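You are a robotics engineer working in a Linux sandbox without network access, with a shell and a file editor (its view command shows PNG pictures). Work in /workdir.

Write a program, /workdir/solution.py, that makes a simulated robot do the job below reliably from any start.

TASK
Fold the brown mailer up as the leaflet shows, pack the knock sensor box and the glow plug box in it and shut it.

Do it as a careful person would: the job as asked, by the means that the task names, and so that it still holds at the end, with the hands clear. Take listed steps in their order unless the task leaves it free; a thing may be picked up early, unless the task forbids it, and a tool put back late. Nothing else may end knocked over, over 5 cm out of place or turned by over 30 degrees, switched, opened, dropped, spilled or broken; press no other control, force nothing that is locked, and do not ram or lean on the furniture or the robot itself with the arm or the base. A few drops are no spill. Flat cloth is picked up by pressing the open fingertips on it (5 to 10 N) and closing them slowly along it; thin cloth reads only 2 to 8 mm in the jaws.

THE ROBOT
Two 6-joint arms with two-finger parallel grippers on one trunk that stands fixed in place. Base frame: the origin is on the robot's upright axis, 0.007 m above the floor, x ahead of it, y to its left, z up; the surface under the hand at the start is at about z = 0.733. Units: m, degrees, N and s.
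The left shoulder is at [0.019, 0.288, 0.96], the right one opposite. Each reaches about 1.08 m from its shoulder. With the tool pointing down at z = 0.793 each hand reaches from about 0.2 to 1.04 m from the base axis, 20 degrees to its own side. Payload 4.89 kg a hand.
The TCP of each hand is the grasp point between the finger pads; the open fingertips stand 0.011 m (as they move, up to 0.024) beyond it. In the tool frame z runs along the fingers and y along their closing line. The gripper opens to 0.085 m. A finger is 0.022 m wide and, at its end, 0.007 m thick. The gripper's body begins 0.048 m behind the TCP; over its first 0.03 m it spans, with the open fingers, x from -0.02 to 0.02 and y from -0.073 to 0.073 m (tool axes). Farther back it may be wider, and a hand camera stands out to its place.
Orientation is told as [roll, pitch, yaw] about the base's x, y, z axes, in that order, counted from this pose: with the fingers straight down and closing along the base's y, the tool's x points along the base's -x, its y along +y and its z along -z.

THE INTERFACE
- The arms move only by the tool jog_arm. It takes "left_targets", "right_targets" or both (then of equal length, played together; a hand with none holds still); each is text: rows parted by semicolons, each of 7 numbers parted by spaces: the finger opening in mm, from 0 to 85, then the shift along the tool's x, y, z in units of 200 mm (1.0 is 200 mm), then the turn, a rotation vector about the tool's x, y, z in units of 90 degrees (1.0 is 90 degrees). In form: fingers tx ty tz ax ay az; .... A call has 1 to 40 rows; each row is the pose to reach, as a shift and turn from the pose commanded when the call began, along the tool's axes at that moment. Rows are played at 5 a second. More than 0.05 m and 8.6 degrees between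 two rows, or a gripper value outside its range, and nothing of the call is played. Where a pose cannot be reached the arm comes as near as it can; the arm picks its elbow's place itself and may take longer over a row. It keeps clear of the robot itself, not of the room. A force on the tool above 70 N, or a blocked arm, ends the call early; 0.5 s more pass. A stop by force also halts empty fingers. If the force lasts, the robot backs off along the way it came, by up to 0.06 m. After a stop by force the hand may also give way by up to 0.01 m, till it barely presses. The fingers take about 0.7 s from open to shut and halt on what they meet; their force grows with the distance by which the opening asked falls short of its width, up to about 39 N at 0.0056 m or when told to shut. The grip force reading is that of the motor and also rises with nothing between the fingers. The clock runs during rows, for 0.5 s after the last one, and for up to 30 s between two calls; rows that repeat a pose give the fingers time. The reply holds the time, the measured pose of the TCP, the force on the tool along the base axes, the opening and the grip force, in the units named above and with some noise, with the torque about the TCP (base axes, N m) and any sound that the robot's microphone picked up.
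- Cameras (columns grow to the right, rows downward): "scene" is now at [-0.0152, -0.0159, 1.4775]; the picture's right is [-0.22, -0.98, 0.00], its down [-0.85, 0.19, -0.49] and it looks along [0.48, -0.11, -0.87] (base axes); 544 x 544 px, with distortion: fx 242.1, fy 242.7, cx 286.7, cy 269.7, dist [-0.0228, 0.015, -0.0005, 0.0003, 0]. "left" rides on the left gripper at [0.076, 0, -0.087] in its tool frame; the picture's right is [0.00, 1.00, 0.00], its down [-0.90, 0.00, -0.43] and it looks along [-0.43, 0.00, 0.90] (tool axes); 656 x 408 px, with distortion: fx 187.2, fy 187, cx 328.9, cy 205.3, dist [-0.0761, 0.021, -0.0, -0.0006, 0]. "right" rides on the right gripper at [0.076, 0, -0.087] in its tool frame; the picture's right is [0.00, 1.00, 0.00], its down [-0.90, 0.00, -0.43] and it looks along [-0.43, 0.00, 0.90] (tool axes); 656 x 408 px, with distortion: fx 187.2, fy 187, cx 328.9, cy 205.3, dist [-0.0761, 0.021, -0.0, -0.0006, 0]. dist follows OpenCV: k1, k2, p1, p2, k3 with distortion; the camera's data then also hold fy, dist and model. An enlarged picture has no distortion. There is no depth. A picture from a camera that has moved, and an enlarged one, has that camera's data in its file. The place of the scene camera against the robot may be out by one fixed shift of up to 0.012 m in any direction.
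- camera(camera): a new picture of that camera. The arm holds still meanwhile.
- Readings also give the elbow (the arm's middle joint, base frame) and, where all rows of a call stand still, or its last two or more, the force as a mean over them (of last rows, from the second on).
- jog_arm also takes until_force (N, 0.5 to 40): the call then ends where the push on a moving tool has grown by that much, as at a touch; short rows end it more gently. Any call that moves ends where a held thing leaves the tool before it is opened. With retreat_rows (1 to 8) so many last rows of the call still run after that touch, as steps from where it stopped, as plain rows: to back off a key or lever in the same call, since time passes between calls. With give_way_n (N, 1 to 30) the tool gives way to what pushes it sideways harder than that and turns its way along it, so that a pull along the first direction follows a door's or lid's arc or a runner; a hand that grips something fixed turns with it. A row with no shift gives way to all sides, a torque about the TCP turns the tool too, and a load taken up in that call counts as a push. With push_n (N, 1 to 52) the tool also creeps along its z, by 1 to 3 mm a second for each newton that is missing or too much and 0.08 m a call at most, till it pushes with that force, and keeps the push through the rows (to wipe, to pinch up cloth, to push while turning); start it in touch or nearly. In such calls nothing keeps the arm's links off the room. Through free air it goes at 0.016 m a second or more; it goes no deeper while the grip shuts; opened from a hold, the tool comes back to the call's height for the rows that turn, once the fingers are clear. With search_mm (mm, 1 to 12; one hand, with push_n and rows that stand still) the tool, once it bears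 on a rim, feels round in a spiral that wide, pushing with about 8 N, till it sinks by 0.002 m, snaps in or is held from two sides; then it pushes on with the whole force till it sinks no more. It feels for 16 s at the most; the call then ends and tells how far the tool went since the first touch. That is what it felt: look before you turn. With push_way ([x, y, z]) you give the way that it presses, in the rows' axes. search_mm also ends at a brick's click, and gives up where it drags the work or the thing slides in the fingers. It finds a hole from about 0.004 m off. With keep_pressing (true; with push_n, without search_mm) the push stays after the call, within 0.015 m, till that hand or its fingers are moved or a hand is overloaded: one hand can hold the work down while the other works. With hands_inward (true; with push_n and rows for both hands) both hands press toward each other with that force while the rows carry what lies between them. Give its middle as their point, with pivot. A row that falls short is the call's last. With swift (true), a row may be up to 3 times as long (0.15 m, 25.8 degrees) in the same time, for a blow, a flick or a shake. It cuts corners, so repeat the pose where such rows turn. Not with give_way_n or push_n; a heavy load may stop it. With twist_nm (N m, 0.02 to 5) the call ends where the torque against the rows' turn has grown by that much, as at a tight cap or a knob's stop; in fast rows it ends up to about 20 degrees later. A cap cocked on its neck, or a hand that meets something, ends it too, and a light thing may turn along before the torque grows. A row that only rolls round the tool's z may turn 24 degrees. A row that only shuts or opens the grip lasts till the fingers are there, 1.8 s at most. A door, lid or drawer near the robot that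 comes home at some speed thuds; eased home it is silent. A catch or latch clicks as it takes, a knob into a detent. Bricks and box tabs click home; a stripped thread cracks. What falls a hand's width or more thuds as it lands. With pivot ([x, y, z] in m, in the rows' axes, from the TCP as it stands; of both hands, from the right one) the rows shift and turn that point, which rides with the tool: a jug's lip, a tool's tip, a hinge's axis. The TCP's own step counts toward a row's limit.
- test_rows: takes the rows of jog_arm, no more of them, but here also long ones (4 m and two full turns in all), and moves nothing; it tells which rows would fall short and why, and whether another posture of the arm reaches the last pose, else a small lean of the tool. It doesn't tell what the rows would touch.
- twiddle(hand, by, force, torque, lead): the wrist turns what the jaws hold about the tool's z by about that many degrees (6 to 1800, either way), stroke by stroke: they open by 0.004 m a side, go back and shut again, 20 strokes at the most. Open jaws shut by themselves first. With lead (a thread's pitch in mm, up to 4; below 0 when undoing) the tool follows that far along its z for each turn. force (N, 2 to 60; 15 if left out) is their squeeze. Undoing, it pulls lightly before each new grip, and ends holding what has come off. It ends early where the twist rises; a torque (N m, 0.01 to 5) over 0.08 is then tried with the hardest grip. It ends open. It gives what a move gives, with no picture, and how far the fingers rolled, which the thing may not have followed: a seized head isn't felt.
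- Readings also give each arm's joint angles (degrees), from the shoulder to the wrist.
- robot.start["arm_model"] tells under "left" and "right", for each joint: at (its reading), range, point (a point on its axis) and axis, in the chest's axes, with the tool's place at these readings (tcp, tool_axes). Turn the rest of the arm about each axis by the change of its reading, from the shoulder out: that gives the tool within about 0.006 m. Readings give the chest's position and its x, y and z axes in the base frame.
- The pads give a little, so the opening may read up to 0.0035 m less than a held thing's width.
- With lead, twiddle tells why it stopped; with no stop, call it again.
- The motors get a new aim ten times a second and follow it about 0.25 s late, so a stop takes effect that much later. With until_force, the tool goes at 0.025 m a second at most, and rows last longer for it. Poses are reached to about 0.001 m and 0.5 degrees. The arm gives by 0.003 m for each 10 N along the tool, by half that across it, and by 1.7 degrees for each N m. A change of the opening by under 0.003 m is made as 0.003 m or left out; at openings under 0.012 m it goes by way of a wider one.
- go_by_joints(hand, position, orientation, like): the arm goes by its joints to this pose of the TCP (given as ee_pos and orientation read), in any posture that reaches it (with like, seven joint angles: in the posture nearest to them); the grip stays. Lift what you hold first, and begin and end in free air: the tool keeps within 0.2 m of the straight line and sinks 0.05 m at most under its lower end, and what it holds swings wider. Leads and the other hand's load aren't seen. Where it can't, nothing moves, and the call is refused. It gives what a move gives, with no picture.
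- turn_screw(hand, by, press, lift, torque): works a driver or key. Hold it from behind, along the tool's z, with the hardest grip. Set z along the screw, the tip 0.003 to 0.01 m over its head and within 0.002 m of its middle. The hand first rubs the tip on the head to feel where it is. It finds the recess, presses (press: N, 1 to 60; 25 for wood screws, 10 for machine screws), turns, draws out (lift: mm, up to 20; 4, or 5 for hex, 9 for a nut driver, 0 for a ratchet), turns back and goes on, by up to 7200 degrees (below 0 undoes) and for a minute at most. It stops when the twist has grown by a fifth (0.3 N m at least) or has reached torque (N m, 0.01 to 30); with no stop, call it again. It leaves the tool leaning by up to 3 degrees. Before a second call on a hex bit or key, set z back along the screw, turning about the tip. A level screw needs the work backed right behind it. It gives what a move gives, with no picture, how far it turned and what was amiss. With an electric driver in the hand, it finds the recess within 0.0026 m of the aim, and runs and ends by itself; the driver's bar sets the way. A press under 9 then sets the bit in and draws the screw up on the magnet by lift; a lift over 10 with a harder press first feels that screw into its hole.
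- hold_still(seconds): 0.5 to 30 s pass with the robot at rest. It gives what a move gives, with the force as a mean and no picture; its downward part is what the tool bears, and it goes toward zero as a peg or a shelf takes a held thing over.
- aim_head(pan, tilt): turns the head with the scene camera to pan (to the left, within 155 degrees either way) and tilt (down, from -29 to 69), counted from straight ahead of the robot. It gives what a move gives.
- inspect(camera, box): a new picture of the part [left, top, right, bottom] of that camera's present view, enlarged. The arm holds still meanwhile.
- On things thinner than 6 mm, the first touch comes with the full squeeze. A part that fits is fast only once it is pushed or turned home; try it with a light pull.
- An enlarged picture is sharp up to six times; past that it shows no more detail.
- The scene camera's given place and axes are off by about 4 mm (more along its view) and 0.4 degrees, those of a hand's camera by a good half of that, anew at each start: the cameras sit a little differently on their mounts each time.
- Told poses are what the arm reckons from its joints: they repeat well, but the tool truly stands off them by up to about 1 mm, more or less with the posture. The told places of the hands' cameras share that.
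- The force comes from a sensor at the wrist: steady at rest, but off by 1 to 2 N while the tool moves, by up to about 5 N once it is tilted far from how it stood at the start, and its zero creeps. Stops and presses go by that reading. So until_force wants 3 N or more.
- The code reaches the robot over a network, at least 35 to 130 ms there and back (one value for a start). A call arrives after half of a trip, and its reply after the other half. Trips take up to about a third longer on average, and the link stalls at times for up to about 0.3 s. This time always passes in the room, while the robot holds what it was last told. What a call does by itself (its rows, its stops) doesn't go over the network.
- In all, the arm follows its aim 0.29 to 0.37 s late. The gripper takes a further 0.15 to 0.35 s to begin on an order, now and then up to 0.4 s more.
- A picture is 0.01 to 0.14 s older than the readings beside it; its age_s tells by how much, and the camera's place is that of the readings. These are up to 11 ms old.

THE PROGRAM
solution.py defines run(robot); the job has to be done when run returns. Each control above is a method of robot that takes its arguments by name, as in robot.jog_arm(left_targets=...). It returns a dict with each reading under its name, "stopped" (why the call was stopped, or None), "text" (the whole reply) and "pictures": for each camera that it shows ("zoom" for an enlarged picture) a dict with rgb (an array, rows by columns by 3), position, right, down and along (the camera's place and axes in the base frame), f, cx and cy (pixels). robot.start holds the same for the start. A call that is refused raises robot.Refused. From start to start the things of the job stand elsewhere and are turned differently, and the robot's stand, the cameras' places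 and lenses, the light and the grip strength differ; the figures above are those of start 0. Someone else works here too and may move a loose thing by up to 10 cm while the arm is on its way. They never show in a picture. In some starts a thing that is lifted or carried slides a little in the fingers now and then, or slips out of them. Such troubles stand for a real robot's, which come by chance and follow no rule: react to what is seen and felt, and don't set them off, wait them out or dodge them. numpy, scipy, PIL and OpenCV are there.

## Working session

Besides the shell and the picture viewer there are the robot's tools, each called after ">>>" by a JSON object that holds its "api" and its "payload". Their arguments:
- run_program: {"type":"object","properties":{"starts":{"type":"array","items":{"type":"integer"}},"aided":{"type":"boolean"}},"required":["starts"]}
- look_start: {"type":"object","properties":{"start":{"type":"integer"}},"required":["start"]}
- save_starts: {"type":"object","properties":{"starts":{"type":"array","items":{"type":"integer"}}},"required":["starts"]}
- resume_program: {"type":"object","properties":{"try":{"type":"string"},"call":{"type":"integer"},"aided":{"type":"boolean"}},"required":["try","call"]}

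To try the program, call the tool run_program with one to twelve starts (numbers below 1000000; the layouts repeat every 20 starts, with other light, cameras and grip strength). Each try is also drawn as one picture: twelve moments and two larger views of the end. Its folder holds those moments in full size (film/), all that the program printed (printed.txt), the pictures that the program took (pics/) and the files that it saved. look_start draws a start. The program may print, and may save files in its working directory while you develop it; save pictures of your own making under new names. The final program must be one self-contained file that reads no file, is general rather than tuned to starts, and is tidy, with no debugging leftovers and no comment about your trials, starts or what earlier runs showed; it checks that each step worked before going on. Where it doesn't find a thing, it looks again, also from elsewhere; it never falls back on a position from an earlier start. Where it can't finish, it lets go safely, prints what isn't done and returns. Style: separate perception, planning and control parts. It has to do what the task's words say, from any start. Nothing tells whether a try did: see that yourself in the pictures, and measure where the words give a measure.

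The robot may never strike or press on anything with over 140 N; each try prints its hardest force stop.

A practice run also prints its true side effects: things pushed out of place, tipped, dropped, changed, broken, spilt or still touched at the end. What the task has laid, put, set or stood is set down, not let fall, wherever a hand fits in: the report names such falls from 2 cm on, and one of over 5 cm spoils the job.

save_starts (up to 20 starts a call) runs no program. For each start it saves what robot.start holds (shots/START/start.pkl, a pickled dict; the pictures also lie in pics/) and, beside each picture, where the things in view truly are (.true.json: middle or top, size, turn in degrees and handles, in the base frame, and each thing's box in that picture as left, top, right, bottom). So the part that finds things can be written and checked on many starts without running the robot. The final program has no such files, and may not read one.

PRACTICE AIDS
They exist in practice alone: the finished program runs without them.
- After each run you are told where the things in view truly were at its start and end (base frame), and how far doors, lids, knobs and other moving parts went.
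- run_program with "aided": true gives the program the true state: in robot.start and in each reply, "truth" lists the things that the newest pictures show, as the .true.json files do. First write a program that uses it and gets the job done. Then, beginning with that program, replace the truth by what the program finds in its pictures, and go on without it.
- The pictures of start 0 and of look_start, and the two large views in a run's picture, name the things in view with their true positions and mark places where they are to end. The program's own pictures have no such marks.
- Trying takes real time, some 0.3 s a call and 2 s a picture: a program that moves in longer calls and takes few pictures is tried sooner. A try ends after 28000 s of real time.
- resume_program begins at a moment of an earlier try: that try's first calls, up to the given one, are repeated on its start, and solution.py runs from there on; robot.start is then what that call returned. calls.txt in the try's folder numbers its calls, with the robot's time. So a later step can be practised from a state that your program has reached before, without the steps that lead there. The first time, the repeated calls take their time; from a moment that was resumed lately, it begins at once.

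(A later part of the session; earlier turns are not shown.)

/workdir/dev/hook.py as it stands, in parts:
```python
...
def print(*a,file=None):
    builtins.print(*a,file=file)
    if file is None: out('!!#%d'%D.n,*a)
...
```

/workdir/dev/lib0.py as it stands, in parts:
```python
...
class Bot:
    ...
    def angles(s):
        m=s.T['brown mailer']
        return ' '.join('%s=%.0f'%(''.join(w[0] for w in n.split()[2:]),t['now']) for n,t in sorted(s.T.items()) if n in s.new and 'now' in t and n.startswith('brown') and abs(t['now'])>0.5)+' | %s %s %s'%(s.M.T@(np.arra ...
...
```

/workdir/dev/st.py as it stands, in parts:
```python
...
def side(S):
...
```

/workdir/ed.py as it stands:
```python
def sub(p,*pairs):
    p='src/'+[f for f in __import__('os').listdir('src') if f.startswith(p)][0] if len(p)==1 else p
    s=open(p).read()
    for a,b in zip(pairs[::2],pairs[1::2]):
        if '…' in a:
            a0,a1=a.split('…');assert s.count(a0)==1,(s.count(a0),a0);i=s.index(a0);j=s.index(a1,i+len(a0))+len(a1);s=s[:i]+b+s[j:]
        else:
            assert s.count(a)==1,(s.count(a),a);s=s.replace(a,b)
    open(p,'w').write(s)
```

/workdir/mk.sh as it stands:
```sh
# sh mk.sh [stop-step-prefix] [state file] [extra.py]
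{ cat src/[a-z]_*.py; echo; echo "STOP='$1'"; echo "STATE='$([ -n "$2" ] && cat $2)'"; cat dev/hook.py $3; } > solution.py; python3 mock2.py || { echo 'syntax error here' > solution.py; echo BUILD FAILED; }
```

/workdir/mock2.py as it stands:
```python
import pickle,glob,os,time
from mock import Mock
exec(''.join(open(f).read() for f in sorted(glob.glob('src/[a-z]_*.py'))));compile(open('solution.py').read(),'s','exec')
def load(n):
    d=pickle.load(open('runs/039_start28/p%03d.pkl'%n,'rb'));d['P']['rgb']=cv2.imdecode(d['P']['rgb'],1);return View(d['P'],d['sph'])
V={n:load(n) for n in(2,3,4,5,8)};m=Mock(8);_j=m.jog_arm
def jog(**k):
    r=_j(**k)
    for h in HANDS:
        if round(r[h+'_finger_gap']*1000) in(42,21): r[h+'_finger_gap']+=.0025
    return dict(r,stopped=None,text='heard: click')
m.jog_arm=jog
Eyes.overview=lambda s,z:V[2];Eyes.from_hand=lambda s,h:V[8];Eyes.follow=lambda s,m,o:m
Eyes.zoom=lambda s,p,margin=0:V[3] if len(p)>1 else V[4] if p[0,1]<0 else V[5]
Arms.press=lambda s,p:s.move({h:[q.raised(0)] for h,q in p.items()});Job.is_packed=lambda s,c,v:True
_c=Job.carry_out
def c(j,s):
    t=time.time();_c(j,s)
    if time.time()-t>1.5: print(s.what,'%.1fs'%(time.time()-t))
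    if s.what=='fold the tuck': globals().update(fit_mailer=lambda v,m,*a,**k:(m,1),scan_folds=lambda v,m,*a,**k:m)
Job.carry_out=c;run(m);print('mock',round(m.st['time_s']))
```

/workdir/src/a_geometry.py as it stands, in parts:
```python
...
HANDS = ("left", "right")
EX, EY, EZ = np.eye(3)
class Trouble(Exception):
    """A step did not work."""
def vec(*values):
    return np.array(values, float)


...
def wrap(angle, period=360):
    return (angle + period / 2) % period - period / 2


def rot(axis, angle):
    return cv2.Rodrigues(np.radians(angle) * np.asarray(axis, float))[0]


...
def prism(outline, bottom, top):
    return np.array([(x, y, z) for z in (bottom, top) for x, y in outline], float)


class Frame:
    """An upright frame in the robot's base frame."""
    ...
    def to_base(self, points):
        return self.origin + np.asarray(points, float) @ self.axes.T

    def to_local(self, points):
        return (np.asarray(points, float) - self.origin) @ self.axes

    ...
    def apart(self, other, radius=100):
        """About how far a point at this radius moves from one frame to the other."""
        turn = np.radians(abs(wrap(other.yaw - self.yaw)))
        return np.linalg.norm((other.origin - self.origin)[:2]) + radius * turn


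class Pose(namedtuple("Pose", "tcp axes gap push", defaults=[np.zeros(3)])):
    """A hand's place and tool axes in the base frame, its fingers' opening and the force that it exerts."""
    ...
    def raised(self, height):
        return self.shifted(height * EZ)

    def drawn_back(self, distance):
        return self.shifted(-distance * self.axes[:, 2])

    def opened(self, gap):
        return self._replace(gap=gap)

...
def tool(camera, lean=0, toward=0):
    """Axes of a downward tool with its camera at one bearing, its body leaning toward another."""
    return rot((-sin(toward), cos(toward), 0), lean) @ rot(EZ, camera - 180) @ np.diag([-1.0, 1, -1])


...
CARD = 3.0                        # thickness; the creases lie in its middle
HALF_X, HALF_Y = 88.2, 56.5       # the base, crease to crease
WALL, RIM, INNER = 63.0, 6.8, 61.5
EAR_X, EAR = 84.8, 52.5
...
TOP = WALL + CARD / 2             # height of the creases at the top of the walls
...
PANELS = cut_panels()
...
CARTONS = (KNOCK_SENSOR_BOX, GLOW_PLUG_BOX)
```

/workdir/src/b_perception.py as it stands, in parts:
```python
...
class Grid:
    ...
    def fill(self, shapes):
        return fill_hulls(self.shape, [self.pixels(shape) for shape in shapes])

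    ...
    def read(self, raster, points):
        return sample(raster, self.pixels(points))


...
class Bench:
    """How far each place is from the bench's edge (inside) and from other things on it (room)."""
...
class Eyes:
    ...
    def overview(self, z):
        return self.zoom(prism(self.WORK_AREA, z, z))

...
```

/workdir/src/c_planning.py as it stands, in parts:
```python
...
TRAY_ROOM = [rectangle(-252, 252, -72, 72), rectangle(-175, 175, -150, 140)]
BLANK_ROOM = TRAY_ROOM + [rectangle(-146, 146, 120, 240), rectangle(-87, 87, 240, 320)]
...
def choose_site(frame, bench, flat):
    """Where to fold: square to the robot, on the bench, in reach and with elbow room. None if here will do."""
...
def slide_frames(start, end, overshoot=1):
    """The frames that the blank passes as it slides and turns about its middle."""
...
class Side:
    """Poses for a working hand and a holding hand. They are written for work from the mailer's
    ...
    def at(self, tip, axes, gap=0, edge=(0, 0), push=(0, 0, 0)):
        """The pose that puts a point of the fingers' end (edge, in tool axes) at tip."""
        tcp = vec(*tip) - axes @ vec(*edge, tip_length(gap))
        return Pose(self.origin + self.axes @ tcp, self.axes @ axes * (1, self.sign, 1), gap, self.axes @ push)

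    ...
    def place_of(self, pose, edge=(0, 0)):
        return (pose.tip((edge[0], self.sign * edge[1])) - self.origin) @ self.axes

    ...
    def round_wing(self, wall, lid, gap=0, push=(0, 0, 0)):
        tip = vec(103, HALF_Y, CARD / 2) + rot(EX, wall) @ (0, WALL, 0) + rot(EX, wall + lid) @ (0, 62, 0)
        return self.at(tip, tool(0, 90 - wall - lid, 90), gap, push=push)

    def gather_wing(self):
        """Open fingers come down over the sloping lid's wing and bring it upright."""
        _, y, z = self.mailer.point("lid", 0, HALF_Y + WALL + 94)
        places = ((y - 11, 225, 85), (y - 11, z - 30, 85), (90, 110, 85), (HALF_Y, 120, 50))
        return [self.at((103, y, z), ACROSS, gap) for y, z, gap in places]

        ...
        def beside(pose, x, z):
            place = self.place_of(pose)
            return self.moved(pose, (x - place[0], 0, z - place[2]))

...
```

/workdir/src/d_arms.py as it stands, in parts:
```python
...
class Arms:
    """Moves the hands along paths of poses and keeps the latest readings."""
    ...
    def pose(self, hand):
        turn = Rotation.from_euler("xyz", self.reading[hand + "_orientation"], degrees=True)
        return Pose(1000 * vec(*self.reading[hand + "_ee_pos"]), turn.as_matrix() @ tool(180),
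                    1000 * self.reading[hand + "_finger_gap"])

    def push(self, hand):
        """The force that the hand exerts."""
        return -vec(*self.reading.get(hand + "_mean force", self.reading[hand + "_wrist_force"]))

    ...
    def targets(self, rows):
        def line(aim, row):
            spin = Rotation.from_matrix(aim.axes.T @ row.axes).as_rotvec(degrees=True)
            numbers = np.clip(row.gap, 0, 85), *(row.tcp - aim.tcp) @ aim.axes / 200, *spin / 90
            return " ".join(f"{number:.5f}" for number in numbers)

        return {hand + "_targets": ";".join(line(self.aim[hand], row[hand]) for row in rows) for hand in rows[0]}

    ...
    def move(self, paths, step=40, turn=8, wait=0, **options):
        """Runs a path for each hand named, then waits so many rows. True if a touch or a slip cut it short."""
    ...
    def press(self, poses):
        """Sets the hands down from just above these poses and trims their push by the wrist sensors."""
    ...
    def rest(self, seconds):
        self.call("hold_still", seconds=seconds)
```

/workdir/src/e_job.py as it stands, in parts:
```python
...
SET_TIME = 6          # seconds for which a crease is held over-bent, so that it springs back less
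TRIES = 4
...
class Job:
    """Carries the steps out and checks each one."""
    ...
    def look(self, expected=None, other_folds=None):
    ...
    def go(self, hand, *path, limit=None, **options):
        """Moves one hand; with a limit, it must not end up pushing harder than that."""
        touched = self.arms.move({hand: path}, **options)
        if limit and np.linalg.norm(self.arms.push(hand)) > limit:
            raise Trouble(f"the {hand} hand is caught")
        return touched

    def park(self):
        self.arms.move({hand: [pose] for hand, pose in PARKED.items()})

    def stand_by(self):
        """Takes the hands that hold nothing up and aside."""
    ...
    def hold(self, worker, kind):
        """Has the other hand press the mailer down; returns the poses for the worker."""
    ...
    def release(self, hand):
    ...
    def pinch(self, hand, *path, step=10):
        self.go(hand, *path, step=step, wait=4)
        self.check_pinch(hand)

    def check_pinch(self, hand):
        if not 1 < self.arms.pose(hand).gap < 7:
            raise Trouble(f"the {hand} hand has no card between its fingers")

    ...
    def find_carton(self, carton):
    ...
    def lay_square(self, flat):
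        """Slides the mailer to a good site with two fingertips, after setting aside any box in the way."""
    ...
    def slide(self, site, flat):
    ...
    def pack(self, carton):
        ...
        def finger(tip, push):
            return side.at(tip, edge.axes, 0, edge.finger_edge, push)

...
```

```bash
cd /workdir && python3 - <<'E'
from ed import sub
sub('e','''        end[2] = max(felt[2], 0.5)
        self.go(hand, finger(end, -10 * edge.outward - 2.5 * EZ), step=5, wait=2)
''','''        end[2] = felt[2] + 0.8 if self.arms.push(hand)[2] < unloaded - 2 else 1.5
        self.go(hand, finger(end + 9 * edge.outward), finger(end, -10 * edge.outward), step=5, wait=2)
''','def finger(tip, push):','def finger(tip, push=(0, 0, 0)):',
'''        self.go(hand, beside.raised(110), beside.raised(8), beside, wait=1, limit=20)
''','''        self.go(hand, beside.raised(110), beside.raised(8), wait=1, limit=12)
        unloaded = self.arms.push(hand)[2]
        self.go(hand, beside, step=5, wait=2, limit=25)
''','''finger(end + 9 * edge.outward, -3 * EZ)''','''finger(end + 9 * edge.outward, -4 * EZ)''',
'''        hand, wing = side.worker, side.round_wing…for each, pose in free.items()})
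''','''        path = side.gather_wing()
        self.go(side.worker, path[0], wait=1)
        self.go(side.worker, *path[1:], step=20, wait=1)
        self.pinch(side.worker, path[-1].opened(0), step=20)
        height = side.place_of(self.arms.pose(side.worker))[2] - TOP

        def wing(hand, wall, lid, push=0, gap=0):
            return Side(self.mailer, hand).round_wing(height, wall, lid, push, gap)

        def bend(hands, *shapes, **options):
            self.arms.move({hand: [wing(hand, *shape) for shape in shapes] for hand in hands}, **options)

        bend([side.worker], (92, -8, 8), (95, -16, 10), (100, -28, 12), (110, -38, 12), (120, -42, 12), step=8, turn=3, wait=2)
        self.check_pinch(side.worker)
        self.release(side.holder)
        astride = wing(side.holder, 120, -42, 0, 50)
        self.go(side.holder, astride.drawn_back(50), wait=1)
        self.pinch(side.holder, astride, wing(side.holder, 120, -42), step=20)
        bend(HANDS, (130, -48, 8), (140, -55, 9), (150, -63, 12), (160, -72, 18), (170, -80, 24), step=8)
        self.arms.rest(SET_TIME)
        bend(HANDS, (150, -66, 3), (130, -54, 3), (110, -44, 2), (97, -38, 2), step=20)
        free = {hand: wing(hand, 97, -38, 0, 50) for hand in HANDS}
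        self.arms.move({hand: [pose] * 4 + [pose.drawn_back(50)] for hand, pose in free.items()})
''','"lid": -40, "tuck": 25,','"lid": -40, "tuck": 35,')
sub('c','''    def round_wing(self…push=push)
''','''    def round_wing(self, height, wall, lid, push, gap):
        """Fingers round the wing, their tips so far along the lid, with the back wall and the lid at these angles."""
        tip = vec(107, HALF_Y, CARD / 2) + rot(EX, wall) @ (0, WALL, 0) + rot(EX, wall + lid) @ (0, height, 0)
        return self.at(tip, tool(0, 90 - wall - lid, 90), gap, push=-push * EZ)
''','(HALF_Y, 120, 50))','(HALF_Y, 126, 30))','self.at((103, y, z)','self.at((107, y, z)','(y - 11, 225, 85)','(y - 11, z + 50, 85)')
E
cat > rec.py <<'E'
src=open('mock2.py').read().replace("Job.carry_out=c;run(m)","""
REC=[];_p=Arms.targets
def tg(s,rows):
    if CUR[0] and not CUR[1].startswith(('find','lay','make','pack')):
        F=CUR[0].mailer.frame
        for r in rows:
            for h,p in r.items(): REC.append((CUR[1],h,F.to_local(p.tcp),F.axes.T@p.axes))
    return _p(s,rows)
Arms.targets=tg;CUR=[None,'']
def c2(j,s): CUR[:]=j,s.what;c(j,s);CUR[0]=None
Job.carry_out=c2;run(m)""")
exec(src)
out={}
for w,h,p,R in REC:
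    L=out.setdefault((w,h),[]);W=p-240*R[:,2]
    if not L or np.linalg.norm(W-L[-1][2])>45 or np.linalg.norm(p-L[-1][0])>45 or np.abs(R-L[-1][1]).max()>.6: L.append((p,R,W))
out={k:[(np.round(p,1).tolist(),np.round(Rotation.from_matrix(R).as_quat(),4).tolist()) for p,R,W in L] for k,L in out.items()}
print(len(out),sum(map(len,out.values())),max(map(len,out.values())))
open('dev/rec.py','w').write('REC=%r\n'%out)
E
python3 rec.py
cat dev/rec.py > dev/y2.py; cat >> dev/y2.py <<'E'
def run(robot):
    j=Job(robot);j.park();A=j.arms;res={};first=0
    sites=[(x,y) for x in (355,380,410,440,470) for y in (-120,0,120)]+[(x,y) for x in (570,610,650) for y in (-60,0,60,120)]
    for x,y in sites:
        F=Frame((x,y,738),-90)
        for (w,h),L in REC.items():
            for i in range(0,len(L),36):
                rows=[{h:Pose(F.to_base(p),F.axes@Rotation.from_quat(q).as_matrix(),0)} for p,q in L[i:i+36]]
                try: t=robot.test_rows(**A.targets(rows))['text']
                except robot.Refused as e: t='REF '+str(e)
                res[x,y,w,h,i]=t
        pickle.dump(res,open('res.pkl','wb'))
E
sh mk.sh "" "" dev/y2.py
```

```text
The mailer is folded, packed and shut.
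mock 572
29 400 27
The mailer is folded, packed and shut.
mock 572
```

>>> {"api": "run_program", "payload": {"starts": [29], "aided": true}}

```text
start 29: the program ran to its end; ended at 50 s after 785 calls; force stops 0; side effects: none; picture: runs/046_start29/film.png
truly, at the start (base frame, m): brown mailer middle [0.519, 0.032, 0.747], turned -81.0 degrees; knock sensor box middle [0.517, -0.268, 0.755], turned 13.0 degrees; brown mailer inside top [0.523, 0.033, 0.749], turned -81.0 degrees; glow plug box middle [0.469, 0.327, 0.756], turned 121.0 degrees; leaflet middle [0.891, -0.432, 0.878], turned -92.0 degrees; caliper pad middle [0.563, -0.451, 0.793], turned 88.0 degrees; lift table pump lever middle [0.656, 0.696, 1.022], turned to -0.0 degrees (shut 0.0, open 28.0); brown mailer right inner wall middle [0.547, -0.155, 0.747], turned to 0.0 degrees (shut 90.0, open 0.0); brown mailer left inner wall middle [0.49, 0.219, 0.747], turned to 0.0 degrees (shut 90.0, open 0.0); caliper pad middle [0.499, -0.449, 0.793], turned -92.0 degrees; pad holder middle [0.531, -0.45, 0.758], turned -92.0 degrees; brown mailer right wall top middle [0.542, -0.121, 0.747], turned to 0.0 degrees (shut 90.0, open 0.0); brown mailer left wall top middle [0.495, 0.185, 0.747], turned to 0.0 degrees (shut 90.0, open 0.0); brown mailer right back ear middle [0.621, -0.064, 0.747], turned to 0.0 degrees (shut 90.0, open 0.0); brown mailer left back ear middle [0.588, 0.154, 0.747], turned to 0.0 degrees (shut 90.0, open 0.0); brown mailer right lid wing middle [0.707, -0.041, 0.747], turned to 0.0 degrees (shut 90.0, open 0.0)
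truly, at the end (base frame, m): brown mailer middle [0.519, 0.032, 0.747], turned -81.0 degrees; knock sensor box middle [0.517, -0.268, 0.755], turned 13.0 degrees; brown mailer inside top [0.523, 0.033, 0.749], turned -81.0 degrees; glow plug box middle [0.469, 0.327, 0.756], turned 121.0 degrees; caliper pad middle [0.499, -0.449, 0.793], turned -92.0 degrees; caliper pad middle [0.563, -0.451, 0.793], turned 88.0 degrees; pad holder middle [0.531, -0.45, 0.758], turned -92.0 degrees; lift table pump lever middle [0.656, 0.696, 1.022], turned to -0.0 degrees (shut 0.0, open 28.0); brown mailer left inner wall middle [0.49, 0.219, 0.747], turned to 0.0 degrees (shut 90.0, open 0.0); brown mailer left wall top middle [0.495, 0.185, 0.747], turned to 0.0 degrees (shut 90.0, open 0.0); brown mailer left outer wall middle [0.5, 0.151, 0.747], turned to -0.0 degrees (shut 90.0, open 0.0); brown mailer right inner wall middle [0.547, -0.155, 0.747], turned to 0.0 degrees (shut 90.0, open 0.0); brown mailer left front ear middle [0.416, 0.127, 0.747], turned to -0.0 degrees (shut 90.0, open 0.0); brown mailer left back ear middle [0.588, 0.154, 0.747], turned to 0.0 degrees (shut 90.0, open 0.0); brown mailer right wall top middle [0.542, -0.121, 0.747], turned to 0.0 degrees (shut 90.0, open 0.0)
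truly, parts that move: lift table pump lever turns from 0 (shut) to 28 (open) degrees: -0 at the start, -0 to -0 on the way, -0 at the end; brown mailer right inner wall turns from 90 (shut) to 0 (open) degrees: 0 at the start, 0 to 0 on the way, 0 at the end; brown mailer left inner wall turns from 90 (shut) to 0 (open) degrees: 0 at the start, 0 to 0 on the way, 0 at the end; brown mailer right wall top turns from 90 (shut) to 0 (open) degrees: 0 at the start, 0 to 0 on the way, 0 at the end; brown mailer left wall top turns from 90 (shut) to 0 (open) degrees: 0 at the start, 0 to 0 on the way, 0 at the end; brown mailer right back ear turns from 90 (shut) to 0 (open) degrees: 0 at the start, 0 to 0 on the way, 0 at the end; brown mailer left back ear turns from 90 (shut) to 0 (open) degrees: 0 at the start, 0 to 0 on the way, 0 at the end; brown mailer right lid wing turns from 90 (shut) to 0 (open) degrees: 0 at the start, 0 to 0 on the way, 0 at the end
```

```bash
cd /workdir; python3 - <<'E'
import pickle,glob,re,collections
r=pickle.load(open(sorted(glob.glob('runs/*/res.pkl'))[-1],'rb'))
c=collections.Counter(re.sub(r'[\d.]+','N',t)[:420] for t in r.values())
for t,n in c.most_common(6): print(n,repr(t))
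E
```

```text
725 'every row is in reach'
7 "left hand would fall short: row N, N, N, N (row N: the arm would meet the robot's body; short by N m and N degrees; another posture of the arm reaches the last pose)"
7 'right hand would fall short: row N (row N: joint N at its end (N is at the shoulder); short by N m and N degrees; another posture of the arm reaches the last pose)'
6 'right hand would fall short: row N, N (row N: joint N at its end (N is at the shoulder); short by N m and N degrees; another posture of the arm reaches the last pose)'
5 "right hand would fall short: row N, N, N, N (row N: the arm would meet the robot's body; short by N m and N degrees; another posture of the arm reaches the last pose)"
3 "right hand would fall short: row N, N, N, N, N, N (row N: the arm would meet the robot's body; short by N m and N degrees; another posture of the arm reaches the last pose)"
```

```bash
cd /workdir && cat > rr.py <<'E'
import pickle,glob,re,collections
r=pickle.load(open(sorted(glob.glob('runs/*/res.pkl'))[-1],'rb'))
exec(open('dev/rec.py').read())
S=collections.defaultdict(list)
for (x,y,w,h,i),t in r.items():
    if 'every' not in t:
        m=re.search(r'short: row ([\d, ]+) \(row \d+: (.*?); short by ([\d.]+)',t)
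        rows=[int(v) for v in m.group(1).split(',')]
        S[x,y].append('%s/%s %s %.0f n%d@%s'%(w.replace('the ','').replace('fold ',''),h[0],m.group(2).split()[-1][:4],1000*float(m.group(3)),len(rows),','.join('%.0f'%v for v in REC[w,h][rows[0]-1][0])))
for k,v in S.items(): print(k,'; '.join(v))
E
python3 rr.py; python3 - <<'E'
import glob,json,os
for d in sorted(glob.glob('shots/*'),key=lambda s:int(s.split('/')[1]))[:20]:
    T={}
    for f in glob.glob(d+'/**/*.true.json',recursive=True):
        j=json.load(open(f));j=j if isinstance(j,list) else j.get('things',j)
        for t in j: T.setdefault(t['name'],set()).add(tuple(round(v*1000) for v in (t.get('centre') or t.get('middle') or t.get('top'))[:2]))
    print(d[6:],*[(n[:4],sorted(T.get(n,[]))) for n in('brown mailer','leaflet','pad holder')])
E
```

```text
(355, -120) right front ear in/r body 14 n6@202,-77,170; roll right inner wall over/r body 18 n7@85,4,96; right wing in/r body 13 n5@125,-41,166; tuck/r body 32 n6@41,38,199
(355, 0) right front ear in/r body 13 n5@162,-116,140; left front ear in/l body 35 n5@-162,-116,110
(355, 120) left front ear in/l body 46 n5@-182,-97,155; roll left inner wall over/l body 18 n6@-85,4,96; left wing in/l body 63 n4@-98,-46,123; tuck/l body 14 n2@-125,-42,166; shut lid/l body 85 n5@-98,-46,89
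(380, -120) right front ear in/r body 52 n4@162,-116,140; right wing in/r body 45 n4@98,-46,123; tuck/r body 6 n6@41,38,199
(380, 0) right front ear in/r body 59 n4@162,-116,80; left front ear in/l body 20 n4@-162,-116,110
(380, 120) left front ear in/l body 22 n4@-182,-97,155; left wing in/l body 46 n4@-98,-46,123; tuck/l body 46 n1@-98,-46,123; shut lid/l body 67 n4@-98,-46,89
(410, -120) right front ear in/r body 20 n4@162,-116,140; right wing in/r body 15 n4@98,-46,123; tuck/r body 39 n5@71,-1,238
(410, 0) right front ear in/r body 25 n2@162,-116,80; left front ear in/l body 55 n1@-162,-116,50
(410, 120) left front ear in/l body 38 n3@-162,-116,110; left wing in/l body 16 n4@-98,-46,123; tuck/l body 15 n1@-98,-46,123; shut lid/l body 40 n4@-98,-46,89
(440, -120) right front ear in/r body 48 n1@122,-116,30; right wing in/r body 9 n2@109,-79,153
(440, 120) left front ear in/l body 15 n1@-162,-116,50; left wing in/l body 9 n2@-109,-79,153; shut lid/l body 40 n3@-105,-68,133
(570, 0) lift tuck/r shou 21 n2@-0,307,135
(570, 60) lift tuck/r shou 50 n5@-0,307,135
(570, 120) lift tuck/r shou 5 n7@47,248,149; lift back wall/r shou 26 n1@-10,250,73
(610, -60) lift tuck/r shou 33 n2@-0,307,135
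(610, 0) lift tuck/r shou 59 n5@-0,307,135
(610, 60) lift tuck/r shou 10 n7@47,248,149; lift back wall/r shou 26 n1@-10,250,73
(610, 120) lift tuck/r shou 40 n8@47,248,149; lift back wall/r shou 24 n2@12,228,112; back wall up/r shou 14 n1@107,117,177; shut lid/r shou 7 n1@0,140,284
(650, -60) lift tuck/r shou 73 n6@-0,307,135; back wall up/l shou 23 n1@-107,117,177
(650, 0) lift tuck/r shou 20 n7@47,248,149; lift back wall/r shou 41 n1@-10,250,73
(650, 60) lift tuck/r shou 47 n8@47,248,149; lift back wall/r shou 28 n2@12,228,112; back wall up/r shou 23 n1@107,117,177; shut lid/r shou 4 n1@0,140,284
(650, 120) lift tuck/r shou 76 n8@47,248,149; lift back wall/r shou 63 n4@12,228,112; back wall up/r shou 49 n2@107,117,177; shut lid/r shou 46 n2@0,140,284
0 ('brow', [(509, -42)]) ('leaf', []) ('pad ', [(544, -576)])
1 ('brow', [(396, 28)]) ('leaf', [(773, -489), (832, 9)]) ('pad ', [])
2 ('brow', [(435, -27)]) ('leaf', [(800, -446), (806, 0)]) ('pad ', [])
3 ('brow', [(533, 97)]) ('leaf', []) ('pad ', [(617, -375)])
4 ('brow', [(486, -109)]) ('leaf', [(881, -14)]) ('pad ', [])
5 ('brow', [(481, -26)]) ('leaf', [(834, -480), (847, -7)]) ('pad ', [])
6 ('brow', [(530, -99)]) ('leaf', []) ('pad ', [])
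7 ('brow', [(728, 71)]) ('leaf', []) ('pad ', [])
8 ('brow', [(509, -20)]) ('leaf', [(801, -548), (869, -88)]) ('pad ', [])
9 ('brow', [(519, 32)]) ('leaf', [(922, 88)]) ('pad ', [])
10 ('brow', [(454, -127)]) ('leaf', []) ('pad ', [(479, -624)])
11 ('brow', [(409, -62)]) ('leaf', [(749, -564)]) ('pad ', [])
12 ('brow', [(511, -116)]) ('leaf', [(867, 81), (904, -488)]) ('pad ', [(549, -548)])
13 ('brow', [(474, -114)]) ('leaf', []) ('pad ', [])
14 ('brow', [(451, 44)]) ('leaf', [(822, -41)]) ('pad ', [])
15 ('brow', [(433, 93)]) ('leaf', [(816, 93)]) ('pad ', [])
16 ('brow', [(551, 53)]) ('leaf', [(924, -451)]) ('pad ', [(564, -458)])
17 ('brow', [(439, -43)]) ('leaf', [(804, -569)]) ('pad ', [(445, -555)])
18 ('brow', [(431, 11)]) ('leaf', [(816, 147), (883, -415)]) ('pad ', [(530, -484)])
19 ('brow', [(486, -40)]) ('leaf', []) ('pad ', [])
```

```bash
cd /workdir && python3 - <<'E'
from ed import sub
sub('a','''    def places(self):''','''    def lid_lies_flat(self):
        return self.folds.get("back wall", 0) < 70

    def places(self):''')
sub('c','''def choose_site(frame, bench, flat):…+ 45 else None
''','''def choose_site(mailer, bench):
    """Where to fold: square to the robot, on the bench, in reach and with elbow room. None if here will do."""
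    def lack(raster, site, points, wanted):
        return max(0, wanted - bench.grid.read(raster, site.to_base(prism(points, 0, 0))).min())

    def cost(site):
        from_trunk = site.origin[0] - NEAREST_SITE - 0.25 * abs(site.origin[1])
        needs = (lack(bench.inside, site, PANELS["base"].outline + [(-200, 0), (200, 0)], 10)
                 + lack(bench.room, site, [(-40, 230), (40, 230), (-250, 130), (250, 130), (300, 0)], 0))
        if mailer.lid_lies_flat():
            needs += (lack(bench.room, site, [(-40, 332), (40, 332)], 0)
                      + min(beyond_reach(hand, site.to_base((0, 316, 0))) for hand in HANDS))
        else:
            needs += 2 * max(0, -from_trunk)
        elbow_room = lack(bench.inside, site, [(-370, 60)], 0) + lack(bench.room, site, [(330, 100)], 80)
        return 8 * needs + elbow_room + abs(from_trunk - 30) + 6 * abs(wrap(site.yaw + 90))

    here = mailer.frame
    sites = (Frame((x, y, here.origin[2]), yaw)
             for x in range(355, 700, 5) for y in range(-160, 161, 20) for yaw in (-96, -90, -84))
    best = min(sites, key=lambda site: cost(site) + 0.1 * site.apart(here))
    return best if cost(here) > cost(best) + 45 else None
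''','''PARKED = ''','''NEAREST_SITE = 452                          # nearer, an arm that leans over the mailer's front meets the trunk
PARKED = ''',
'''def plan_slide(frames, bench, flat):…for frame in frames])
''','''def slide_spots(mailer):
    """The places on the card that are level and borne by the bench or by a finished wall."""
    spots, places = [], mailer.places()
    for side, s in zip(HANDS, (-1, 1)):
        for name, x, y in SLIDE_SPOTS:
            name = name if name in PANELS else f"{side} {name}"
            point, facing = mailer.point(name, s * x, y), places[name][0][2, 2]
            if facing > 0.97 and point[2] < 12:
                spots.append((s * x, y, CARD))
            elif facing < -0.9 and name.endswith("rim"):
                spots.append((s * EAR_X, y, TOP + CARD / 2))
    return np.reshape(spots, (-1, 3))


def plan_slide(mailer, frames, bench):
    """Paths for two fingertips that press on the card, far apart, and lead it through these frames, or None."""
    tracks = np.array([frame.to_base(slide_spots(mailer)) for frame in frames])
''','''    if width < 180:
        raise Trouble("there is no room for both hands on the blank")
''','''    if width < 160:
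        return None
''','''# Panels that are lifted''','''# Where a fingertip may press to slide the mailer, on the right half of the flat blank.
SLIDE_SPOTS = (("inner wall", 189, 0), ("outer wall", 125, 0), ("rim", 154, -15), ("front ear", 110, -85),
               ("front wall", 45, -88), ("wing", 102, 185), ("lid", 45, 175), ("tuck", 35, 257))

# Panels that are lifted''',
'def work_clearance(mailer, site, bench, flat):','def work_clearance(mailer, site, bench):','(BLANK_ROOM if flat else TRAY_ROOM)])','rooms])',
'''    work = grid.fill(''','''    rooms = BLANK_ROOM if mailer.lid_lies_flat() else TRAY_ROOM
    work = grid.fill(''',
'''def beyond_reach(''','''def nearer_hand(point):
    return "left" if point[1] > 0 else "right"


def beyond_reach(''')
sub('e','partial(self.lay_square, True)','self.lay_square','partial(self.lay_square, False)','self.lay_square',
'''        self.holds = {}

    def steps''','''        self.holds, self.unpacked = {}, list(CARTONS)

    def steps''',
'''        for _ in range(TRIES):
            try:
                step.action()''','''        for attempt in range(TRIES):
            try:
                if attempt and step.folds and not self.holds:
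                    self.lay_square()
                step.action()''',
'''    def lay_square(self, flat):…        for carton, frame in cartons.items():
''','''    def lay_square(self):
        """Slides the mailer to a good site with two fingertips, after setting aside any box in the way."""
        for _ in range(12):
            if not self.bench:
                self.park()
            cartons = {carton: self.find_carton(carton) for carton in self.unpacked}
            if not self.bench:
                self.bench = Bench(self.eyes.overview(self.mailer.frame.origin[2]), self.mailer, cartons)
            site = choose_site(self.mailer, self.bench)
            if self.set_aside(cartons, site or self.mailer.frame):
                self.look()
            if not site or not self.slide(site):
                break
        if abs(wrap(self.mailer.frame.yaw + 90)) > 20:
            raise Trouble("the mailer does not lie square")

    def set_aside(self, cartons, site):
        """Moves the boxes that are in the way; tells whether there were any."""
        clearance, moved = work_clearance(self.mailer, site, self.bench), False
        for carton, frame in cartons.items():
''','''    def slide(self, site, flat):…        self.arms.move(paths, step=5, until_force=25)
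''','''    def slide(self, site):
        """One stroke toward the site; False if there is no room for the fingers."""
        start = self.mailer.frame
        frames = [frame for frame in slide_frames(start, site, 1.1) if abs(frame.yaw - start.yaw) <= 60]
        paths = plan_slide(self.mailer, frames, self.bench)
        if not paths:
            return False
        self.arms.move({hand: [path[0].raised(110)] for hand, path in paths.items()})
        self.check_unmoved(start)
        self.arms.press({hand: path[0] for hand, path in paths.items()})
        self.check_unmoved(start)
        self.arms.move(paths, step=5, until_force=25)
''','''        self.stand_by()
        self.look()

    # ---- The boxes''','''        self.stand_by()
        self.look()
        return True

    # ---- The boxes''',
'''            self.arms.press({side.holder: pose})…                raise Trouble("the mailer has moved")
''','''            if not self.holds:
                self.check_unmoved(side.mailer.frame)
            self.arms.press({side.holder: pose})
            self.holds[side.holder] = kind
            self.check_unmoved(side.mailer.frame)
''','''    def go(self, hand''','''    def check_unmoved(self, frame):
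        self.look()
        if self.mailer.frame.apart(frame) > 10:
            raise Trouble("the mailer has moved")

    def go(self, hand''',
'''hand = "left" if middle[1] > 0 else "right"''','hand = nearer_hand(middle)',
'''"left" if spot[1] > 0 else "right", fingertip''','nearer_hand(spot), fingertip',
'''        hand = "right"
        side = self.hold(hand, "on the rim")''','''        hand = nearer_hand(self.mailer.frame.origin)
        self.release(hand)
        side = self.hold(hand, "on the rim")''',
'beside.raised(110)','beside.raised(75)',
'''    def pack(self, carton):
''','''    def pack(self, carton):
        self.unpacked = [each for each in self.unpacked if each != carton]
''')
E
sh mk.sh; cat t3.py | head -30
```

```text
The mailer is folded, packed and shut.
mock 604
from tq import *
ims=[]
for r in sorted(glob.glob('runs/03[79]*')):
    fs=sorted(glob.glob(r+'/p*.pkl'));d=[load(f) for f in fs[:4]];T=d[1]['true'];txt=r[-7:];t0=time.time()
    m=search_mailer(View(d[0]['P'],d[0]['sph']),Mailer(Frame((550,0,730),-90),{}),range(-180,180,4));txt+=' %.1fs'%(time.time()-t0)
    m,q=fit_mailer(View(d[1]['P'],d[1]['sph']),m,free_height=True);off=T.frame.to_base(MIDDLE)-m.frame.to_base(MIDDLE);txt+=' q%.2f'%q
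    v=[View(x['P'],x['sph'],off) for x in d];cs={};z=T.frame.origin[2]
    for c,w in zip(CARTONS,v[2:]):
        t0=time.time();t=d[3]['T'][c.name];a=sorted((n for _,n in ink_patches(v[0],c,z)),key=lambda n:np.linalg.norm(n-T.frame.origin));b=sorted((fit_carton(w,c,*p) for p in ink_patches(w,c,z)),key=lambda e:-e[1]);f=cs[c]=b[0][0]
        txt+=' | %s %s -> %.2f %s %.1f %.1fs'%(len(a),(a[0]-1e3*vec(*t['centre']))[:2],b[0][1],f.to_local(1e3*vec(*t['centre']))[:2],wrap(f.yaw-t['yaw'],180),time.time()-t0)
    print(txt.replace('np.float64',''))
    B=Bench(v[0],T,cs);im=np.clip(v[0].from_above(v[0].colour,B.grid,z)*170,0,255).astype('u1');im[B.room==0,0]=255;im[(B.inside>3)&(B.inside<8)]=(0,255,0);ims.append(im[::-1,::-1,::-1])
sheet(ims,6,260)
```

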